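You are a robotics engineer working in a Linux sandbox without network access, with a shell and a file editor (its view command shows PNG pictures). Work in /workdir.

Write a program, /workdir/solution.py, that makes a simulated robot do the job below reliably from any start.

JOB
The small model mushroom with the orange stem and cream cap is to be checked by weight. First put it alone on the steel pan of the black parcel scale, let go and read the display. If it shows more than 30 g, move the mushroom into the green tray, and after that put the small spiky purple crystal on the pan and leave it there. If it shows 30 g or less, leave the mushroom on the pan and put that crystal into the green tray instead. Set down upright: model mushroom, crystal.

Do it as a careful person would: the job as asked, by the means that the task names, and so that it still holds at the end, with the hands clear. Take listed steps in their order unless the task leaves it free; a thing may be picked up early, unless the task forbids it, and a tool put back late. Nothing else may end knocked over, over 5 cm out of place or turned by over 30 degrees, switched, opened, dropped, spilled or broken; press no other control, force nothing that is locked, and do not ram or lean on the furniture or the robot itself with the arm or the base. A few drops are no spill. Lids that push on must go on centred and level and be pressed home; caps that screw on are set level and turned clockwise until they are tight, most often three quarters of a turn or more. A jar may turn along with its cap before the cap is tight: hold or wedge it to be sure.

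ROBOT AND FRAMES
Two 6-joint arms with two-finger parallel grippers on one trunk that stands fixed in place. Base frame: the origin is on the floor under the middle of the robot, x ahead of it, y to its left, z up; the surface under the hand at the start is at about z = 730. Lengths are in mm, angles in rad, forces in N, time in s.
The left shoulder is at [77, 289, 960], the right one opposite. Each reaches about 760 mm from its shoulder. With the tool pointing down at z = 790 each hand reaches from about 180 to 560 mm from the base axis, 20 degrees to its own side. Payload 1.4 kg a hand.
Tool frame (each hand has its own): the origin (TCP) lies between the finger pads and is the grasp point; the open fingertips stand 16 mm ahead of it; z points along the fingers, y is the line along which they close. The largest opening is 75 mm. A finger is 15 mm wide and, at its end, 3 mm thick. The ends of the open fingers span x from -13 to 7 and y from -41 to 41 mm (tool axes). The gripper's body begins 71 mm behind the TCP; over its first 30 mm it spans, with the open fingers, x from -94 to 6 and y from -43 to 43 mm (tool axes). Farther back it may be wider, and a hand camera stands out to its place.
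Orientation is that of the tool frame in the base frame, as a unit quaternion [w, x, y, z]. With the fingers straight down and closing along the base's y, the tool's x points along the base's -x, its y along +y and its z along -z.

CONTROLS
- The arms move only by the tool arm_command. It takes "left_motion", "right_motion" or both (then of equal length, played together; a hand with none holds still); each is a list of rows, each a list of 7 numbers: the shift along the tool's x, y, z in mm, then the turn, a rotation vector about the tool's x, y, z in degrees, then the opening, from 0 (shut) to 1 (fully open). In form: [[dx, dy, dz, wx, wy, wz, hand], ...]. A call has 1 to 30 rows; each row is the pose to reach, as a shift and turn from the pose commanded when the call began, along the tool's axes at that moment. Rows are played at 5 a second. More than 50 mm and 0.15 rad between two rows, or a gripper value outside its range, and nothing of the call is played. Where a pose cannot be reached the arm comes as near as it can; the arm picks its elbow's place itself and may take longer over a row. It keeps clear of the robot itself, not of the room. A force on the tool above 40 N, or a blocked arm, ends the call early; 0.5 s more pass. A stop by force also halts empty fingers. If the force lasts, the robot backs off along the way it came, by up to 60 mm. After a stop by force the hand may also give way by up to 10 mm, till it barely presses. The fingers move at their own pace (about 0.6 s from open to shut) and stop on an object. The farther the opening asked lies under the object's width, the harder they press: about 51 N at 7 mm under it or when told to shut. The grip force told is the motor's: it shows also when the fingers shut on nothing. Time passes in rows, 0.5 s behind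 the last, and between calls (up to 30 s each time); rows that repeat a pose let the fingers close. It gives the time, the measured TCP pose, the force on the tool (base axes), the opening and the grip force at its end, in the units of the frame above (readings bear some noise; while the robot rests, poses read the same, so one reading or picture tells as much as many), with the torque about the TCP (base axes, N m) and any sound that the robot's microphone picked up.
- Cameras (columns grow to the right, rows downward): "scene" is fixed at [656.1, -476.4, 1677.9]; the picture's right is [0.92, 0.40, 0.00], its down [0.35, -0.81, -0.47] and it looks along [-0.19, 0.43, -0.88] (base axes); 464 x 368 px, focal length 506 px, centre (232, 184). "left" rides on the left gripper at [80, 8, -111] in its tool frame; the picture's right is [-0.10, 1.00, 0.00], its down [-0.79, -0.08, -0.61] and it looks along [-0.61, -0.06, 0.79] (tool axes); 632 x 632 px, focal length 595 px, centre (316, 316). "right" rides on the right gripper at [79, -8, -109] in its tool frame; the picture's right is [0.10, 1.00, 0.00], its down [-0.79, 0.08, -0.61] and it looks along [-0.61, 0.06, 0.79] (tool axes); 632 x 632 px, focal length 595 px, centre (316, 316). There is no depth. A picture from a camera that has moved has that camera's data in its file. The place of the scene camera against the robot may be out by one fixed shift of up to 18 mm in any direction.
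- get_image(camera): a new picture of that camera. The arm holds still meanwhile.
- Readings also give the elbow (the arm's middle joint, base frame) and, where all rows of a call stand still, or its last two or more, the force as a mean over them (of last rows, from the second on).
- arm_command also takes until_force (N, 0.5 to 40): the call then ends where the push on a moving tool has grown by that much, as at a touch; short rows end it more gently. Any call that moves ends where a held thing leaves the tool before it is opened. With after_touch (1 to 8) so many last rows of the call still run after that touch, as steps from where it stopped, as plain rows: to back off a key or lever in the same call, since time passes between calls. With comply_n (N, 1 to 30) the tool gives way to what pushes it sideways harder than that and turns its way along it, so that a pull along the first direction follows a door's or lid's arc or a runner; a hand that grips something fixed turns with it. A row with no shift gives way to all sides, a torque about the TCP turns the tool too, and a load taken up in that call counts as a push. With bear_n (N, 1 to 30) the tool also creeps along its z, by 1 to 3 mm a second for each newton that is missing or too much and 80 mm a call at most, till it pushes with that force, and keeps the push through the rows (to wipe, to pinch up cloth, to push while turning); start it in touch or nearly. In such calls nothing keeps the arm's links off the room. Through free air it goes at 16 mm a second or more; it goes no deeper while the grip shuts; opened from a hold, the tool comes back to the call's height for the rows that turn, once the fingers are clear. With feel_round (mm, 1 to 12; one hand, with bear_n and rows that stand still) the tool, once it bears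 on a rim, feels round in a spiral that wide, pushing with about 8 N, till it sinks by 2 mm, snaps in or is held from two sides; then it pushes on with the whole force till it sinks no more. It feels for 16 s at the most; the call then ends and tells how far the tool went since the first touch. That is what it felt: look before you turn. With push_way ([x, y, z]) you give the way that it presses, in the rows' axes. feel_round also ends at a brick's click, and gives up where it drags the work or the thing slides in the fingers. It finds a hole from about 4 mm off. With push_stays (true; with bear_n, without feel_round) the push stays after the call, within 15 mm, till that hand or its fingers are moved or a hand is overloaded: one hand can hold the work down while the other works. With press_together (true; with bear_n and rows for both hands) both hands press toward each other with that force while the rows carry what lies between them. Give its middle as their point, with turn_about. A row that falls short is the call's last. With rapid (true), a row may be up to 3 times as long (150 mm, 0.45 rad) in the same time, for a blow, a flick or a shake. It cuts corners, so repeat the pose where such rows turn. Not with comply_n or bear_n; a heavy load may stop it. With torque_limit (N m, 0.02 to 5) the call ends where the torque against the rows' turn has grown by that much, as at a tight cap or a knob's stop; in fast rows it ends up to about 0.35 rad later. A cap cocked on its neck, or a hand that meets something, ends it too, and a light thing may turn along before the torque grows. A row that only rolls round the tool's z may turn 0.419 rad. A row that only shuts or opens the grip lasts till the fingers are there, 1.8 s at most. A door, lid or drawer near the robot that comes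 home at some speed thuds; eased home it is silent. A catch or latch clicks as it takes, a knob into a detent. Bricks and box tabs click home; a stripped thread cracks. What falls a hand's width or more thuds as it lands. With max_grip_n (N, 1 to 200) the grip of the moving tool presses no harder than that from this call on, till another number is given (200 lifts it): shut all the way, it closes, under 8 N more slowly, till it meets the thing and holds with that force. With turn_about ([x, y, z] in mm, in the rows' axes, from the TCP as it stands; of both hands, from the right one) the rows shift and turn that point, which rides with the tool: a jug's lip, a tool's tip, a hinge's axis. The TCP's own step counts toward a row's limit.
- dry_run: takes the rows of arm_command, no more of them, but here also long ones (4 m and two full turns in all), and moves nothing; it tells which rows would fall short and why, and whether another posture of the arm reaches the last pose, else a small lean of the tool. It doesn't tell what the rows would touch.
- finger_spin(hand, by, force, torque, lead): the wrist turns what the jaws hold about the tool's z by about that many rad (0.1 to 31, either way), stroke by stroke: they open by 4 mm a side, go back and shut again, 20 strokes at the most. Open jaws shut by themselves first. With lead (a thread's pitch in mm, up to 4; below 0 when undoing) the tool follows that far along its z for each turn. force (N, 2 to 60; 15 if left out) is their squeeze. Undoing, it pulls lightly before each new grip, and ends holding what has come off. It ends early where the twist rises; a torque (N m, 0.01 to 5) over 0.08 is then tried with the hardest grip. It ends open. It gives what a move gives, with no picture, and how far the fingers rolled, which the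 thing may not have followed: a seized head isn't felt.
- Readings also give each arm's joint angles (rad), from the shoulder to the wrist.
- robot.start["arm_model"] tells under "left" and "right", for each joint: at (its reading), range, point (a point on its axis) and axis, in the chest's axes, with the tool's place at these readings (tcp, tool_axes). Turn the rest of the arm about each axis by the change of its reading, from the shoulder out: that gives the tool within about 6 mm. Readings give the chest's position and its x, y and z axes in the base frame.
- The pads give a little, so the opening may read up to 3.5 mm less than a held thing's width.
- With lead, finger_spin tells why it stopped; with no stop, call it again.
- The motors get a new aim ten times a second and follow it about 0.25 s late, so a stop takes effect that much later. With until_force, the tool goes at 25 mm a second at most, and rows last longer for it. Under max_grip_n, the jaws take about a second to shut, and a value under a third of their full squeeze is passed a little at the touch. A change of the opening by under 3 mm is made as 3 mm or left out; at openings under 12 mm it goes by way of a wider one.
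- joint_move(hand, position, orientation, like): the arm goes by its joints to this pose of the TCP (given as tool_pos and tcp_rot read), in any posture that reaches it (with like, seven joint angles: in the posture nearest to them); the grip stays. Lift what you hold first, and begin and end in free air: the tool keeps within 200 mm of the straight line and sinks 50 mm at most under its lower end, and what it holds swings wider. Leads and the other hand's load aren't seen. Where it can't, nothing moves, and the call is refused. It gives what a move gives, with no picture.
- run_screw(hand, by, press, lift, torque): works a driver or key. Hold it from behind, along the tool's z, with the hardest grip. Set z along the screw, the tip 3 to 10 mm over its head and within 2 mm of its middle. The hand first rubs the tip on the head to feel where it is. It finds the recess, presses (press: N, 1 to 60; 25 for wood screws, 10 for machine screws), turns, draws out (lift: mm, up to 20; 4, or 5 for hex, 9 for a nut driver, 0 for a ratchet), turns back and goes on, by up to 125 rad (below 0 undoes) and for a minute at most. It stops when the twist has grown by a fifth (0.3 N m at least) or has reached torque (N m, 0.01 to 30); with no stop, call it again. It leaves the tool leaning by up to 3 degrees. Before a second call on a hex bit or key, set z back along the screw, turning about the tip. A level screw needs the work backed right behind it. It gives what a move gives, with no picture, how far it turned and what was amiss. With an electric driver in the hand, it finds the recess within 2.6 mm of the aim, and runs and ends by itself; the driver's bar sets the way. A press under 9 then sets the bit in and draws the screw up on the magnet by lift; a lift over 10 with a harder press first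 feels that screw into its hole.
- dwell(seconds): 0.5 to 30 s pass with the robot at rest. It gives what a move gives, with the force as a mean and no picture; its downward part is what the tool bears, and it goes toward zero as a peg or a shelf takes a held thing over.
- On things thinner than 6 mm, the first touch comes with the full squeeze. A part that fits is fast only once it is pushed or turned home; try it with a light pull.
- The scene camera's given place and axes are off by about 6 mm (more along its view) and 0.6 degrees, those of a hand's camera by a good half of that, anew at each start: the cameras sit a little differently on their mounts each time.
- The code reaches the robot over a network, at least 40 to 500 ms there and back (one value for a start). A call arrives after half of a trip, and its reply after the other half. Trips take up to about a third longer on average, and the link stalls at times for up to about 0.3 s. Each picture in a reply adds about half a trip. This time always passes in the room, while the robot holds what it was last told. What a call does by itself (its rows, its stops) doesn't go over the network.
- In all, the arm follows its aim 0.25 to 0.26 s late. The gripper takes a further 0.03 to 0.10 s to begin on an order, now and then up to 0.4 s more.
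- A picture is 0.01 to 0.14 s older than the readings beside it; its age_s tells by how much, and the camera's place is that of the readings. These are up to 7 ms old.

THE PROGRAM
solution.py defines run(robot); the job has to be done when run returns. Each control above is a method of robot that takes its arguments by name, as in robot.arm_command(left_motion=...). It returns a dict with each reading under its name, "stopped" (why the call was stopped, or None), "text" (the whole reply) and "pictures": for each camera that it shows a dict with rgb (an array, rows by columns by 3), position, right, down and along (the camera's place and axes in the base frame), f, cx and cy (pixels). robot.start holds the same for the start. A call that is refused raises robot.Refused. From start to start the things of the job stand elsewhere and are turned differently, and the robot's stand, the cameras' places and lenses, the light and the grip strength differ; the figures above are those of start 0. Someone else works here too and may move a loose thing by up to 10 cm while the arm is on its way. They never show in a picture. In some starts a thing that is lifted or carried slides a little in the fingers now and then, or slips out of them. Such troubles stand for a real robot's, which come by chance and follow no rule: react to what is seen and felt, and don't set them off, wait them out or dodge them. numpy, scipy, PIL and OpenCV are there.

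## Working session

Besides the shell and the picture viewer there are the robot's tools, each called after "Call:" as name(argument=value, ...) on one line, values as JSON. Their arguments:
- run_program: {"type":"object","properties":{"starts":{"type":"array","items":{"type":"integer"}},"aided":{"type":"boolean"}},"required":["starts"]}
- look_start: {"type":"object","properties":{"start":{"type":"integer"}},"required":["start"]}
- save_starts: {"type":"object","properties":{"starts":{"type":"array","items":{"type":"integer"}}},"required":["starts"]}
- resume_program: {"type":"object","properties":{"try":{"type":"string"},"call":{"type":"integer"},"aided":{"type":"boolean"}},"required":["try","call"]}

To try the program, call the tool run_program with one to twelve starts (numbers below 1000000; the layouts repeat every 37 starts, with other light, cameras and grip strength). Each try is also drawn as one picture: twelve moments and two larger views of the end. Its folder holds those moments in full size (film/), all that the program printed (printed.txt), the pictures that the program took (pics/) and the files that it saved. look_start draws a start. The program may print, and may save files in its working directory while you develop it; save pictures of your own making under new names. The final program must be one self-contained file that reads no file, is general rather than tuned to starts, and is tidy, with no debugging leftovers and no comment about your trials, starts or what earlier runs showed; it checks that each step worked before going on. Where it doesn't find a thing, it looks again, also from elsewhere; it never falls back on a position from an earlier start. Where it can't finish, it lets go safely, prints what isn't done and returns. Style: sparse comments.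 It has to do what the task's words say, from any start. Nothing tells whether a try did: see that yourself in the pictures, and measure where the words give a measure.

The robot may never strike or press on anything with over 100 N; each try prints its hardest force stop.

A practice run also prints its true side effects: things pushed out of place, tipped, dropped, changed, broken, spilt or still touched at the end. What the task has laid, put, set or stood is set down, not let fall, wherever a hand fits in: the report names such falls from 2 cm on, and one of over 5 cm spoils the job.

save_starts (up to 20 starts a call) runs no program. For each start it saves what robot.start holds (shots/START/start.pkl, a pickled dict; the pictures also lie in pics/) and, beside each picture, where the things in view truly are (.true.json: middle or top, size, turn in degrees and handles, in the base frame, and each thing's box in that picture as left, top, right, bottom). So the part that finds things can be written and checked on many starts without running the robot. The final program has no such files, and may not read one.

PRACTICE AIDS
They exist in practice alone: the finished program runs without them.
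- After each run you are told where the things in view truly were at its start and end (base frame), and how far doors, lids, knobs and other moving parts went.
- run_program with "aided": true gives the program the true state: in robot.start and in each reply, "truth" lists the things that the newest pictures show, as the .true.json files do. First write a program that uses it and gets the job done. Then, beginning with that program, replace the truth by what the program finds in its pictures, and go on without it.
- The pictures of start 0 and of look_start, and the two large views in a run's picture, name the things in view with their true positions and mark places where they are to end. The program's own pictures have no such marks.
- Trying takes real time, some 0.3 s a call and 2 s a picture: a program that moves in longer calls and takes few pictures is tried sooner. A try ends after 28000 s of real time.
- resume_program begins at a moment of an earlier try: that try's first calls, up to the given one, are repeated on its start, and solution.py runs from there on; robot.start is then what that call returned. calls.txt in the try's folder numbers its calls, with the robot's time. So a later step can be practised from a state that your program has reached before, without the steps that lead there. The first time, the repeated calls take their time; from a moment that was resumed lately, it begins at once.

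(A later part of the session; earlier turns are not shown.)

Call:
run_program(starts=[518,519,520,521,522,523,524,525,526,527,528,529])

```text
start 518: the program ran to its end; ended at 215 s after 132 calls; force stops 0; side effects: none; picture: runs/076_start518/film.png
truly, at the start (base frame, mm): model mushroom middle [561.0, -276.0, 761.0], turned -101.0 degrees; parcel scale pan top [468.0, 40.0, 748.0], turned -90.0 degrees; finished parts tray middle [679.0, 85.0, 740.0], turned 4.0 degrees; model crystal middle [602.0, -152.0, 751.0], turned 125.0 degrees; parcel scale tare button middle [364.0, -15.0, 749.0], slid to -0.0 (shut 0.0, open 2.0); parcel scale middle [450.0, 40.0, 739.0], turned -90.0 degrees; ring diorama middle [450.0, -415.0, 829.0], turned -142.0 degrees; model cat middle [369.0, -318.0, 750.0], turned -126.0 degrees; model turtle middle [386.0, -258.0, 738.0], turned -121.0 degrees; model penguin middle [385.0, -200.0, 747.0], turned -144.0 degrees; model frog middle [450.0, -210.0, 745.0], turned -142.0 degrees
truly, at the end (base frame, mm): model mushroom middle [682.0, 84.0, 765.0], turned 3.0 degrees; parcel scale pan top [468.0, 40.0, 748.0], turned -90.0 degrees; finished parts tray middle [679.0, 85.0, 740.0], turned 4.0 degrees; model crystal middle [472.0, 44.0, 769.0], turned 150.0 degrees; ring diorama middle [450.0, -415.0, 829.0], turned -142.0 degrees; model cat middle [369.0, -318.0, 750.0], turned -126.0 degrees; model turtle middle [386.0, -258.0, 738.0], turned -121.0 degrees; model penguin middle [385.0, -200.0, 747.0], turned -144.0 degrees; model frog middle [450.0, -210.0, 745.0], turned -142.0 degrees
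truly, parts that move: parcel scale tare button slides from 0 (shut) to 2 (open) mm: -0 at the start, -0 to -0 on the way, -0 at the end; first jointed lizard sixth link turns from -30 (shut) to 30 (open) degrees: -14 at the start, -14 to -14 on the way, -14 at the end; first jointed lizard fifth link turns from -30 (shut) to 30 (open) degrees: -22 at the start, -22 to -22 on the way, -22 at the end; first jointed lizard fourth link turns from -30 (shut) to 30 (open) degrees: -16 at the start, -16 to -16 on the way, -16 at the end; first jointed lizard third link turns from -30 (shut) to 30 (open) degrees: 8 at the start, 8 to 8 on the way, 8 at the end; first jointed lizard second link turns from -30 (shut) to 30 (open) degrees: 18 at the start, 18 to 18 on the way, 18 at the end; first jointed lizard first link turns from -30 (shut) to 30 (open) degrees: 14 at the start, 14 to 14 on the way, 14 at the end; second jointed lizard sixth link turns from -30 (shut) to 30 (open) degrees: -14 at the start, -14 to -14 on the way, -14 at the end
The display shows 55 g.
Done.

start 519: the program ran to its end; ended at 174 s after 130 calls; force stops 0; side effects: none; picture: runs/076_start519/film.png
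truly, at the start (base frame, mm): model mushroom middle [552.0, -199.0, 761.0], turned 63.0 degrees; parcel scale pan top [468.0, 90.0, 748.0], turned -90.0 degrees; finished parts tray middle [663.0, 55.0, 740.0], turned -13.0 degrees; model crystal middle [552.0, -130.0, 751.0], turned 59.0 degrees; parcel scale tare button middle [364.0, 35.0, 749.0], slid to -0.0 (shut 0.0, open 2.0); ring diorama middle [450.0, -365.0, 829.0], turned -142.0 degrees; parcel scale middle [450.0, 90.0, 739.0], turned -90.0 degrees; model cat middle [369.0, -268.0, 750.0], turned -126.0 degrees; model penguin middle [385.0, -150.0, 747.0], turned -144.0 degrees; model frog middle [450.0, -160.0, 745.0], turned -142.0 degrees; model turtle middle [386.0, -208.0, 738.0], turned -121.0 degrees
truly, at the end (base frame, mm): model mushroom middle [647.0, 57.0, 765.0], turned 150.0 degrees; parcel scale pan top [468.0, 90.0, 748.0], turned -90.0 degrees; finished parts tray middle [663.0, 55.0, 740.0], turned -13.0 degrees; model crystal middle [470.0, 88.0, 769.0], turned 85.0 degrees; ring diorama middle [450.0, -365.0, 829.0], turned -142.0 degrees; model cat middle [369.0, -268.0, 750.0], turned -126.0 degrees; model turtle middle [386.0, -208.0, 738.0], turned -121.0 degrees
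truly, parts that move: parcel scale tare button slides from 0 (shut) to 2 (open) mm: -0 at the start, -0 to -0 on the way, -0 at the end; first jointed lizard sixth link turns from -30 (shut) to 30 (open) degrees: -14 at the start, -14 to -14 on the way, -14 at the end; first jointed lizard fifth link turns from -30 (shut) to 30 (open) degrees: -22 at the start, -22 to -22 on the way, -22 at the end; first jointed lizard fourth link turns from -30 (shut) to 30 (open) degrees: -16 at the start, -16 to -16 on the way, -16 at the end; first jointed lizard third link turns from -30 (shut) to 30 (open) degrees: 8 at the start, 8 to 8 on the way, 8 at the end; first jointed lizard second link turns from -30 (shut) to 30 (open) degrees: 18 at the start, 18 to 18 on the way, 18 at the end; second jointed lizard sixth link turns from -30 (shut) to 30 (open) degrees: -14 at the start, -14 to -14 on the way, -14 at the end; first jointed lizard first link turns from -30 (shut) to 30 (open) degrees: 14 at the start, 14 to 14 on the way, 14 at the end
The display shows 55 g.
Done.

start 520: the program ran to its end; ended at 170 s after 129 calls; force stops 0; side effects: none; picture: runs/076_start520/film.png
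truly, at the start (base frame, mm): model mushroom middle [527.0, -200.0, 761.0], turned 128.0 degrees; parcel scale pan top [468.0, 90.0, 748.0], turned -90.0 degrees; finished parts tray middle [666.0, 160.0, 740.0], turned 46.0 degrees; model crystal middle [501.0, -38.0, 751.0], turned -23.0 degrees; ring diorama middle [450.0, -365.0, 829.0], turned -142.0 degrees; parcel scale tare button middle [364.0, 35.0, 749.0], slid to -0.0 (shut 0.0, open 2.0); parcel scale middle [450.0, 90.0, 739.0], turned -90.0 degrees; model cat middle [369.0, -268.0, 750.0], turned -126.0 degrees; model turtle middle [386.0, -208.0, 738.0], turned -121.0 degrees; model penguin middle [385.0, -150.0, 747.0], turned -144.0 degrees; model frog middle [450.0, -160.0, 745.0], turned -142.0 degrees
truly, at the end (base frame, mm): model mushroom middle [668.0, 159.0, 765.0], turned -119.0 degrees; parcel scale pan top [468.0, 90.0, 748.0], turned -90.0 degrees; finished parts tray middle [666.0, 160.0, 740.0], turned 46.0 degrees; model crystal middle [475.0, 94.0, 769.0], turned -9.0 degrees; ring diorama middle [450.0, -365.0, 829.0], turned -142.0 degrees; model cat middle [369.0, -268.0, 750.0], turned -126.0 degrees; model turtle middle [386.0, -208.0, 738.0], turned -121.0 degrees; model penguin middle [385.0, -150.0, 747.0], turned -144.0 degrees
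truly, parts that move: parcel scale tare button slides from 0 (shut) to 2 (open) mm: -0 at the start, -0 to -0 on the way, -0 at the end; first jointed lizard sixth link turns from -30 (shut) to 30 (open) degrees: -14 at the start, -14 to -14 on the way, -14 at the end; first jointed lizard fifth link turns from -30 (shut) to 30 (open) degrees: -22 at the start, -22 to -22 on the way, -22 at the end; first jointed lizard fourth link turns from -30 (shut) to 30 (open) degrees: -16 at the start, -16 to -16 on the way, -16 at the end; first jointed lizard third link turns from -30 (shut) to 30 (open) degrees: 8 at the start, 8 to 8 on the way, 8 at the end; first jointed lizard second link turns from -30 (shut) to 30 (open) degrees: 18 at the start, 18 to 18 on the way, 18 at the end; second jointed lizard fourth link turns from -30 (shut) to 30 (open) degrees: -16 at the start, -16 to -16 on the way, -16 at the end; first jointed lizard first link turns from -30 (shut) to 30 (open) degrees: 14 at the start, 14 to 14 on the way, 14 at the end
The display shows 55 g.
Trying again: the mushroom is not where it was.
Done.

start 521: the program ran to its end; ended at 188 s after 141 calls; force stops 0; side effects: none; picture: runs/076_start521/film.png
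truly, at the start (base frame, mm): model mushroom middle [532.0, -228.0, 761.0], turned -139.0 degrees; parcel scale pan top [468.0, 90.0, 748.0], turned -90.0 degrees; finished parts tray middle [664.0, 168.0, 740.0], turned -151.0 degrees; model crystal middle [374.0, -64.0, 751.0], turned -20.0 degrees; parcel scale tare button middle [364.0, 35.0, 749.0], slid to -0.0 (shut 0.0, open 2.0); parcel scale middle [450.0, 90.0, 739.0], turned -90.0 degrees; ring diorama middle [450.0, -365.0, 829.0], turned -142.0 degrees; model cat middle [369.0, -268.0, 750.0], turned -126.0 degrees; model penguin middle [385.0, -150.0, 747.0], turned -144.0 degrees; model frog middle [450.0, -160.0, 745.0], turned -142.0 degrees; model turtle middle [386.0, -208.0, 738.0], turned -121.0 degrees
truly, at the end (base frame, mm): model mushroom middle [666.0, 167.0, 765.0], turned -45.0 degrees; parcel scale pan top [468.0, 90.0, 748.0], turned -90.0 degrees; finished parts tray middle [664.0, 168.0, 740.0], turned -151.0 degrees; model crystal middle [474.0, 91.0, 769.0], turned 3.0 degrees; ring diorama middle [450.0, -365.0, 829.0], turned -142.0 degrees; model cat middle [369.0, -268.0, 750.0], turned -126.0 degrees; model turtle middle [386.0, -208.0, 738.0], turned -121.0 degrees; model penguin middle [385.0, -150.0, 747.0], turned -144.0 degrees
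truly, parts that move: parcel scale tare button slides from 0 (shut) to 2 (open) mm: -0 at the start, -0 to -0 on the way, -0 at the end; first jointed lizard sixth link turns from -30 (shut) to 30 (open) degrees: -14 at the start, -14 to -14 on the way, -14 at the end; first jointed lizard fifth link turns from -30 (shut) to 30 (open) degrees: -22 at the start, -22 to -22 on the way, -22 at the end; first jointed lizard fourth link turns from -30 (shut) to 30 (open) degrees: -16 at the start, -16 to -16 on the way, -16 at the end; first jointed lizard third link turns from -30 (shut) to 30 (open) degrees: 8 at the start, 8 to 8 on the way, 8 at the end; first jointed lizard second link turns from -30 (shut) to 30 (open) degrees: 18 at the start, 18 to 18 on the way, 18 at the end; second jointed lizard sixth link turns from -30 (shut) to 30 (open) degrees: -14 at the start, -14 to -14 on the way, -14 at the end; first jointed lizard first link turns from -30 (shut) to 30 (open) degrees: 14 at the start, 14 to 14 on the way, 14 at the end
The display shows 55 g.
Done.

start 522: the program ran to its end; ended at 242 s after 163 calls; force stops 0; side effects: none; picture: runs/076_start522/film.png
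truly, at the start (base frame, mm): model mushroom middle [505.0, -232.0, 761.0], turned -160.0 degrees; parcel scale pan top [418.0, 90.0, 748.0], turned -90.0 degrees; finished parts tray middle [621.0, 33.0, 740.0], turned 134.0 degrees; model crystal middle [470.0, -121.0, 751.0], turned -19.0 degrees; parcel scale tare button middle [314.0, 35.0, 749.0], slid to -0.0 (shut 0.0, open 2.0); parcel scale middle [400.0, 90.0, 739.0], turned -90.0 degrees; ring diorama middle [400.0, -365.0, 829.0], turned -142.0 degrees; model penguin middle [335.0, -150.0, 747.0], turned -144.0 degrees; model cat middle [319.0, -268.0, 750.0], turned -126.0 degrees; model frog middle [400.0, -160.0, 745.0], turned -142.0 degrees; model turtle middle [336.0, -208.0, 738.0], turned -121.0 degrees; first jointed lizard sixth link middle [560.0, -248.0, 735.0], turned to -14.0 degrees (shut -30.0, open 30.0); second jointed lizard sixth link middle [595.0, -280.0, 735.0], turned to -14.0 degrees (shut -30.0, open 30.0); second jointed lizard fifth link middle [622.0, -279.0, 735.0], turned to -22.0 degrees (shut -30.0, open 30.0)
truly, at the end (base frame, mm): model mushroom middle [625.0, 32.0, 765.0], turned -94.0 degrees; parcel scale pan top [418.0, 90.0, 748.0], turned -90.0 degrees; finished parts tray middle [621.0, 33.0, 740.0], turned 134.0 degrees; model crystal middle [418.0, 92.0, 769.0], turned 102.0 degrees; ring diorama middle [400.0, -365.0, 829.0], turned -142.0 degrees; model cat middle [319.0, -268.0, 750.0], turned -126.0 degrees; model turtle middle [336.0, -208.0, 738.0], turned -121.0 degrees; model penguin middle [335.0, -150.0, 747.0], turned -144.0 degrees
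truly, parts that move: parcel scale tare button slides from 0 (shut) to 2 (open) mm: -0 at the start, -0 to -0 on the way, -0 at the end; first jointed lizard sixth link turns from -30 (shut) to 30 (open) degrees: -14 at the start, -14 to -14 on the way, -14 at the end; second jointed lizard sixth link turns from -30 (shut) to 30 (open) degrees: -14 at the start, -14 to -14 on the way, -14 at the end; second jointed lizard fifth link turns from -30 (shut) to 30 (open) degrees: -22 at the start, -22 to -22 on the way, -22 at the end; first jointed lizard fifth link turns from -30 (shut) to 30 (open) degrees: -22 at the start, -22 to -22 on the way, -22 at the end; first jointed lizard fourth link turns from -30 (shut) to 30 (open) degrees: -16 at the start, -16 to -16 on the way, -16 at the end; first jointed lizard third link turns from -30 (shut) to 30 (open) degrees: 8 at the start, 8 to 8 on the way, 8 at the end; first jointed lizard second link turns from -30 (shut) to 30 (open) degrees: 18 at the start, 18 to 18 on the way, 18 at the end
The display shows 55 g.
Trying again: the crystal is not where it was.
Trying again: the crystal is not where it was.
Done.

start 523: the program ran to its end; ended at 232 s after 162 calls; force stops 0; side effects: none; picture: runs/076_start523/film.png
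truly, at the start (base frame, mm): model mushroom middle [563.0, -235.0, 761.0], turned -171.0 degrees; parcel scale pan top [468.0, 90.0, 748.0], turned -90.0 degrees; finished parts tray middle [655.0, 105.0, 740.0], turned 112.0 degrees; model crystal middle [416.0, -32.0, 751.0], turned 120.0 degrees; ring diorama middle [450.0, -365.0, 829.0], turned -142.0 degrees; parcel scale tare button middle [364.0, 35.0, 749.0], slid to -0.0 (shut 0.0, open 2.0); parcel scale middle [450.0, 90.0, 739.0], turned -90.0 degrees; model cat middle [370.0, -268.0, 750.0], turned -126.0 degrees; model turtle middle [386.0, -208.0, 738.0], turned -121.0 degrees; model penguin middle [385.0, -150.0, 747.0], turned -144.0 degrees; model frog middle [450.0, -160.0, 745.0], turned -142.0 degrees
truly, at the end (base frame, mm): model mushroom middle [659.0, 102.0, 765.0], turned -74.0 degrees; parcel scale pan top [468.0, 90.0, 748.0], turned -90.0 degrees; finished parts tray middle [655.0, 105.0, 740.0], turned 112.0 degrees; model crystal middle [466.0, 95.0, 769.0], turned 143.0 degrees; ring diorama middle [450.0, -365.0, 829.0], turned -142.0 degrees; model cat middle [370.0, -268.0, 750.0], turned -126.0 degrees; model turtle middle [386.0, -208.0, 738.0], turned -121.0 degrees
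truly, parts that move: parcel scale tare button slides from 0 (shut) to 2 (open) mm: -0 at the start, -0 to -0 on the way, -0 at the end; first jointed lizard sixth link turns from -30 (shut) to 30 (open) degrees: -14 at the start, -14 to -14 on the way, -14 at the end; first jointed lizard fifth link turns from -30 (shut) to 30 (open) degrees: -22 at the start, -22 to -22 on the way, -22 at the end; first jointed lizard fourth link turns from -30 (shut) to 30 (open) degrees: -16 at the start, -16 to -16 on the way, -16 at the end; first jointed lizard third link turns from -30 (shut) to 30 (open) degrees: 8 at the start, 8 to 8 on the way, 8 at the end; second jointed lizard sixth link turns from -30 (shut) to 30 (open) degrees: -14 at the start, -14 to -14 on the way, -14 at the end; first jointed lizard second link turns from -30 (shut) to 30 (open) degrees: 18 at the start, 18 to 18 on the way, 18 at the end; first jointed lizard first link turns from -30 (shut) to 30 (open) degrees: 14 at the start, 14 to 14 on the way, 14 at the end
Trying again: the mushroom is not where it was.
The display shows 55 g.
Done.

start 524: the program ran to its end; ended at 203 s after 139 calls; force stops 0; side effects: none; picture: runs/076_start524/film.png
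truly, at the start (base frame, mm): model mushroom middle [566.0, -159.0, 761.0], turned 62.0 degrees; parcel scale pan top [468.0, 140.0, 748.0], turned -90.0 degrees; finished parts tray middle [702.0, 152.0, 740.0], turned 68.0 degrees; model crystal middle [446.0, -36.0, 751.0], turned -18.0 degrees; parcel scale tare button middle [364.0, 85.0, 749.0], slid to -0.0 (shut 0.0, open 2.0); parcel scale middle [450.0, 140.0, 739.0], turned -90.0 degrees; ring diorama middle [450.0, -315.0, 829.0], turned -142.0 degrees; model cat middle [370.0, -218.0, 750.0], turned -126.0 degrees; model penguin middle [385.0, -100.0, 747.0], turned -144.0 degrees; model frog middle [450.0, -110.0, 745.0], turned -142.0 degrees; model turtle middle [386.0, -158.0, 738.0], turned -121.0 degrees
truly, at the end (base frame, mm): model mushroom middle [699.0, 153.0, 765.0], turned 96.0 degrees; parcel scale pan top [468.0, 140.0, 748.0], turned -90.0 degrees; finished parts tray middle [702.0, 152.0, 740.0], turned 68.0 degrees; model crystal middle [467.0, 140.0, 769.0], turned -7.0 degrees; ring diorama middle [450.0, -315.0, 829.0], turned -142.0 degrees; model cat middle [370.0, -218.0, 750.0], turned -126.0 degrees
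truly, parts that move: parcel scale tare button slides from 0 (shut) to 2 (open) mm: -0 at the start, -0 to -0 on the way, -0 at the end; first jointed lizard sixth link turns from -30 (shut) to 30 (open) degrees: -14 at the start, -14 to -14 on the way, -14 at the end; first jointed lizard fifth link turns from -30 (shut) to 30 (open) degrees: -22 at the start, -22 to -22 on the way, -22 at the end; first jointed lizard fourth link turns from -30 (shut) to 30 (open) degrees: -16 at the start, -16 to -16 on the way, -16 at the end; first jointed lizard third link turns from -30 (shut) to 30 (open) degrees: 8 at the start, 8 to 8 on the way, 8 at the end; second jointed lizard sixth link turns from -30 (shut) to 30 (open) degrees: -14 at the start, -14 to -14 on the way, -14 at the end; first jointed lizard second link turns from -30 (shut) to 30 (open) degrees: 18 at the start, 18 to 18 on the way, 18 at the end; second jointed lizard fifth link turns from -30 (shut) to 30 (open) degrees: -22 at the start, -22 to -22 on the way, -22 at the end
Trying again: the mushroom is not where it was.
The display shows 55 g.
Done.

start 525: the program ran to its end; ended at 210 s after 146 calls; force stops 0; side effects: none; picture: runs/076_start525/film.png
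truly, at the start (base frame, mm): model mushroom middle [513.0, -217.0, 761.0], turned -165.0 degrees; parcel scale pan top [418.0, 90.0, 748.0], turned -90.0 degrees; finished parts tray middle [651.0, 166.0, 740.0], turned -61.0 degrees; model crystal middle [361.0, -68.0, 751.0], turned 142.0 degrees; ring diorama middle [400.0, -365.0, 829.0], turned -142.0 degrees; parcel scale middle [400.0, 90.0, 739.0], turned -90.0 degrees; parcel scale tare button middle [314.0, 35.0, 749.0], slid to -0.0 (shut 0.0, open 2.0); model cat middle [319.0, -268.0, 750.0], turned -126.0 degrees; model turtle middle [336.0, -208.0, 738.0], turned -121.0 degrees; model penguin middle [335.0, -150.0, 747.0], turned -144.0 degrees; first jointed lizard sixth link middle [560.0, -248.0, 735.0], turned to -14.0 degrees (shut -30.0, open 30.0); second jointed lizard sixth link middle [595.0, -280.0, 735.0], turned to -14.0 degrees (shut -30.0, open 30.0); model frog middle [400.0, -160.0, 745.0], turned -142.0 degrees; second jointed lizard fifth link middle [622.0, -279.0, 735.0], turned to -22.0 degrees (shut -30.0, open 30.0); ring diorama middle [720.0, -380.0, 829.0], turned -145.0 degrees; first jointed lizard fifth link middle [587.0, -236.0, 736.0], turned to -22.0 degrees (shut -30.0, open 30.0)
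truly, at the end (base frame, mm): model mushroom middle [659.0, 165.0, 765.0], turned -53.0 degrees; parcel scale pan top [418.0, 90.0, 748.0], turned -90.0 degrees; finished parts tray middle [651.0, 166.0, 740.0], turned -61.0 degrees; model crystal middle [425.0, 94.0, 769.0], turned 157.0 degrees; ring diorama middle [400.0, -365.0, 829.0], turned -142.0 degrees; model cat middle [319.0, -268.0, 750.0], turned -126.0 degrees; model turtle middle [336.0, -208.0, 738.0], turned -121.0 degrees; model penguin middle [335.0, -150.0, 747.0], turned -144.0 degrees; model frog middle [400.0, -160.0, 745.0], turned -142.0 degrees
truly, parts that move: parcel scale tare button slides from 0 (shut) to 2 (open) mm: -0 at the start, -0 to -0 on the way, -0 at the end; first jointed lizard sixth link turns from -30 (shut) to 30 (open) degrees: -14 at the start, -14 to -14 on the way, -14 at the end; second jointed lizard sixth link turns from -30 (shut) to 30 (open) degrees: -14 at the start, -14 to -14 on the way, -14 at the end; second jointed lizard fifth link turns from -30 (shut) to 30 (open) degrees: -22 at the start, -22 to -22 on the way, -22 at the end; first jointed lizard fifth link turns from -30 (shut) to 30 (open) degrees: -22 at the start, -22 to -22 on the way, -22 at the end; first jointed lizard fourth link turns from -30 (shut) to 30 (open) degrees: -16 at the start, -16 to -16 on the way, -16 at the end; first jointed lizard third link turns from -30 (shut) to 30 (open) degrees: 8 at the start, 8 to 8 on the way, 8 at the end; first jointed lizard second link turns from -30 (shut) to 30 (open) degrees: 18 at the start, 18 to 18 on the way, 18 at the end
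The display shows 55 g.
Done.

start 526: the program ran to its end; ended at 184 s after 130 calls; force stops 0; side effects: none; picture: runs/076_start526/film.png
truly, at the start (base frame, mm): model mushroom middle [414.0, -227.0, 761.0], turned -105.0 degrees; parcel scale pan top [418.0, 90.0, 748.0], turned -90.0 degrees; finished parts tray middle [583.0, -5.0, 740.0], turned 90.0 degrees; model crystal middle [329.0, -82.0, 751.0], turned 135.0 degrees; model penguin middle [335.0, -150.0, 747.0], turned -144.0 degrees; model frog middle [400.0, -160.0, 745.0], turned -142.0 degrees; model turtle middle [336.0, -208.0, 738.0], turned -121.0 degrees; model cat middle [319.0, -268.0, 750.0], turned -126.0 degrees; ring diorama middle [400.0, -365.0, 829.0], turned -142.0 degrees; parcel scale tare button middle [314.0, 35.0, 749.0], slid to -0.0 (shut 0.0, open 2.0); first jointed lizard sixth link middle [560.0, -248.0, 735.0], turned to -14.0 degrees (shut -30.0, open 30.0); parcel scale middle [400.0, 90.0, 739.0], turned -90.0 degrees; first jointed lizard fifth link middle [587.0, -236.0, 736.0], turned to -22.0 degrees (shut -30.0, open 30.0); first jointed lizard fourth link middle [610.0, -217.0, 736.0], turned to -16.0 degrees (shut -30.0, open 30.0); second jointed lizard sixth link middle [595.0, -280.0, 735.0], turned to -14.0 degrees (shut -30.0, open 30.0); first jointed lizard third link middle [624.0, -192.0, 737.0], turned to 8.0 degrees (shut -30.0, open 30.0)
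truly, at the end (base frame, mm): model mushroom middle [588.0, -4.0, 765.0], turned 2.0 degrees; parcel scale pan top [418.0, 90.0, 748.0], turned -90.0 degrees; finished parts tray middle [583.0, -5.0, 740.0], turned 90.0 degrees; model crystal middle [409.0, 95.0, 769.0], turned 162.0 degrees; ring diorama middle [400.0, -365.0, 829.0], turned -142.0 degrees; model cat middle [319.0, -268.0, 750.0], turned -126.0 degrees; model turtle middle [336.0, -208.0, 738.0], turned -121.0 degrees; model penguin middle [335.0, -150.0, 747.0], turned -144.0 degrees
truly, parts that move: parcel scale tare button slides from 0 (shut) to 2 (open) mm: -0 at the start, -0 to -0 on the way, -0 at the end; first jointed lizard sixth link turns from -30 (shut) to 30 (open) degrees: -14 at the start, -14 to -14 on the way, -14 at the end; first jointed lizard fifth link turns from -30 (shut) to 30 (open) degrees: -22 at the start, -22 to -22 on the way, -22 at the end; first jointed lizard fourth link turns from -30 (shut) to 30 (open) degrees: -16 at the start, -16 to -16 on the way, -16 at the end; second jointed lizard sixth link turns from -30 (shut) to 30 (open) degrees: -14 at the start, -14 to -14 on the way, -14 at the end; first jointed lizard third link turns from -30 (shut) to 30 (open) degrees: 8 at the start, 8 to 8 on the way, 8 at the end; first jointed lizard second link turns from -30 (shut) to 30 (open) degrees: 18 at the start, 18 to 18 on the way, 18 at the end; second jointed lizard fifth link turns from -30 (shut) to 30 (open) degrees: -22 at the start, -22 to -22 on the way, -22 at the end
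The display shows 55 g.
Done.

start 527: the program ran to its end; ended at 222 s after 142 calls; force stops 0; side effects: none; picture: runs/076_start527/film.png
truly, at the start (base frame, mm): model mushroom middle [590.0, -227.0, 761.0], turned -32.0 degrees; parcel scale pan top [518.0, 90.0, 748.0], turned -90.0 degrees; finished parts tray middle [716.0, 47.0, 740.0], turned -14.0 degrees; model crystal middle [452.0, -79.0, 751.0], turned 13.0 degrees; parcel scale tare button middle [414.0, 35.0, 749.0], slid to -0.0 (shut 0.0, open 2.0); ring diorama middle [500.0, -365.0, 829.0], turned -142.0 degrees; parcel scale middle [500.0, 90.0, 739.0], turned -90.0 degrees; model cat middle [419.0, -268.0, 750.0], turned -126.0 degrees; model penguin middle [435.0, -150.0, 747.0], turned -144.0 degrees; model turtle middle [436.0, -208.0, 738.0], turned -121.0 degrees; model frog middle [500.0, -160.0, 745.0], turned -142.0 degrees
truly, at the end (base frame, mm): model mushroom middle [691.0, 56.0, 765.0], turned 76.0 degrees; parcel scale pan top [518.0, 90.0, 748.0], turned -90.0 degrees; finished parts tray middle [716.0, 47.0, 740.0], turned -14.0 degrees; model crystal middle [528.0, 87.0, 769.0], turned 75.0 degrees; ring diorama middle [500.0, -365.0, 829.0], turned -142.0 degrees; model cat middle [419.0, -268.0, 750.0], turned -126.0 degrees; model turtle middle [436.0, -208.0, 738.0], turned -121.0 degrees
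truly, parts that move: parcel scale tare button slides from 0 (shut) to 2 (open) mm: -0 at the start, -0 to -0 on the way, -0 at the end; first jointed lizard sixth link turns from -30 (shut) to 30 (open) degrees: -14 at the start, -14 to -14 on the way, -14 at the end; first jointed lizard fifth link turns from -30 (shut) to 30 (open) degrees: -22 at the start, -22 to -22 on the way, -22 at the end; first jointed lizard fourth link turns from -30 (shut) to 30 (open) degrees: -16 at the start, -16 to -16 on the way, -16 at the end; second jointed lizard sixth link turns from -30 (shut) to 30 (open) degrees: -14 at the start, -14 to -14 on the way, -14 at the end; first jointed lizard third link turns from -30 (shut) to 30 (open) degrees: 8 at the start, 8 to 8 on the way, 8 at the end; first jointed lizard second link turns from -30 (shut) to 30 (open) degrees: 18 at the start, 18 to 18 on the way, 18 at the end; first jointed lizard first link turns from -30 (shut) to 30 (open) degrees: 14 at the start, 14 to 14 on the way, 14 at the end
The display shows 55 g.
Trying again: the crystal is not where it was.
Done.

start 528: the program ran to its end; ended at 190 s after 134 calls; force stops 0; side effects: none; picture: runs/076_start528/film.png
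truly, at the start (base frame, mm): model mushroom middle [542.0, -294.0, 761.0], turned -83.0 degrees; parcel scale pan top [418.0, 90.0, 748.0], turned -90.0 degrees; finished parts tray middle [636.0, 25.0, 740.0], turned 3.0 degrees; model crystal middle [450.0, -71.0, 751.0], turned 130.0 degrees; parcel scale tare button middle [314.0, 35.0, 749.0], slid to -0.0 (shut 0.0, open 2.0); ring diorama middle [400.0, -365.0, 829.0], turned -142.0 degrees; parcel scale middle [400.0, 90.0, 739.0], turned -90.0 degrees; model cat middle [319.0, -268.0, 750.0], turned -126.0 degrees; model penguin middle [335.0, -150.0, 747.0], turned -144.0 degrees; model frog middle [400.0, -160.0, 745.0], turned -142.0 degrees; model turtle middle [336.0, -208.0, 738.0], turned -121.0 degrees
truly, at the end (base frame, mm): model mushroom middle [639.0, 23.0, 765.0], turned 3.0 degrees; parcel scale pan top [418.0, 90.0, 748.0], turned -90.0 degrees; finished parts tray middle [636.0, 25.0, 740.0], turned 3.0 degrees; model crystal middle [423.0, 90.0, 769.0], turned 147.0 degrees; ring diorama middle [400.0, -365.0, 829.0], turned -142.0 degrees; model cat middle [319.0, -268.0, 750.0], turned -126.0 degrees; model turtle middle [336.0, -208.0, 738.0], turned -121.0 degrees; model penguin middle [335.0, -150.0, 747.0], turned -144.0 degrees
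truly, parts that move: parcel scale tare button slides from 0 (shut) to 2 (open) mm: -0 at the start, -0 to -0 on the way, -0 at the end; first jointed lizard sixth link turns from -30 (shut) to 30 (open) degrees: -14 at the start, -14 to -14 on the way, -14 at the end; first jointed lizard fifth link turns from -30 (shut) to 30 (open) degrees: -22 at the start, -22 to -22 on the way, -22 at the end; first jointed lizard fourth link turns from -30 (shut) to 30 (open) degrees: -16 at the start, -16 to -16 on the way, -16 at the end; second jointed lizard sixth link turns from -30 (shut) to 30 (open) degrees: -14 at the start, -14 to -14 on the way, -14 at the end; first jointed lizard third link turns from -30 (shut) to 30 (open) degrees: 8 at the start, 8 to 8 on the way, 8 at the end; second jointed lizard fifth link turns from -30 (shut) to 30 (open) degrees: -22 at the start, -22 to -22 on the way, -22 at the end; second jointed lizard fourth link turns from -30 (shut) to 30 (open) degrees: -16 at the start, -16 to -16 on the way, -16 at the end
The display shows 55 g.
Trying again: the mushroom is not where it was.
Done.

start 529: the program ran to its end; ended at 174 s after 144 calls; force stops 0; side effects: none; picture: runs/076_start529/film.png
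truly, at the start (base frame, mm): model mushroom middle [521.0, -163.0, 761.0], turned -121.0 degrees; parcel scale pan top [418.0, 140.0, 748.0], turned -90.0 degrees; finished parts tray middle [624.0, 225.0, 740.0], turned 158.0 degrees; model crystal middle [376.0, 14.0, 751.0], turned 130.0 degrees; ring diorama middle [400.0, -315.0, 829.0], turned -142.0 degrees; parcel scale tare button middle [314.0, 85.0, 749.0], slid to -0.0 (shut 0.0, open 2.0); parcel scale middle [400.0, 140.0, 739.0], turned -90.0 degrees; model cat middle [319.0, -218.0, 750.0], turned -126.0 degrees; model penguin middle [335.0, -100.0, 747.0], turned -144.0 degrees; model turtle middle [336.0, -158.0, 738.0], turned -121.0 degrees; model frog middle [400.0, -110.0, 745.0], turned -142.0 degrees; second jointed lizard sixth link middle [595.0, -230.0, 735.0], turned to -14.0 degrees (shut -30.0, open 30.0); first jointed lizard sixth link middle [560.0, -198.0, 735.0], turned to -14.0 degrees (shut -30.0, open 30.0); ring diorama middle [720.0, -330.0, 829.0], turned -145.0 degrees; second jointed lizard fifth link middle [622.0, -229.0, 735.0], turned to -22.0 degrees (shut -30.0, open 30.0); first jointed lizard fifth link middle [588.0, -186.0, 736.0], turned to -22.0 degrees (shut -30.0, open 30.0)
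truly, at the end (base frame, mm): model mushroom middle [621.0, 226.0, 765.0], turned 16.0 degrees; parcel scale pan top [418.0, 140.0, 748.0], turned -90.0 degrees; finished parts tray middle [624.0, 225.0, 740.0], turned 158.0 degrees; model crystal middle [424.0, 147.0, 769.0], turned 156.0 degrees; ring diorama middle [400.0, -315.0, 829.0], turned -142.0 degrees; model cat middle [319.0, -218.0, 750.0], turned -126.0 degrees; model turtle middle [336.0, -158.0, 738.0], turned -121.0 degrees
truly, parts that move: parcel scale tare button slides from 0 (shut) to 2 (open) mm: -0 at the start, -0 to -0 on the way, -0 at the end; second jointed lizard sixth link turns from -30 (shut) to 30 (open) degrees: -14 at the start, -14 to -14 on the way, -14 at the end; first jointed lizard sixth link turns from -30 (shut) to 30 (open) degrees: -14 at the start, -14 to -14 on the way, -14 at the end; second jointed lizard fifth link turns from -30 (shut) to 30 (open) degrees: -22 at the start, -22 to -22 on the way, -22 at the end; first jointed lizard fifth link turns from -30 (shut) to 30 (open) degrees: -22 at the start, -22 to -22 on the way, -22 at the end; second jointed lizard fourth link turns from -30 (shut) to 30 (open) degrees: -16 at the start, -16 to -16 on the way, -16 at the end; first jointed lizard first link turns from -30 (shut) to 30 (open) degrees: 14 at the start, 14 to 14 on the way, 14 at the end; first jointed lizard fourth link turns from -30 (shut) to 30 (open) degrees: -16 at the start, -16 to -16 on the way, -16 at the end
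The display shows 55 g.
Done.
```

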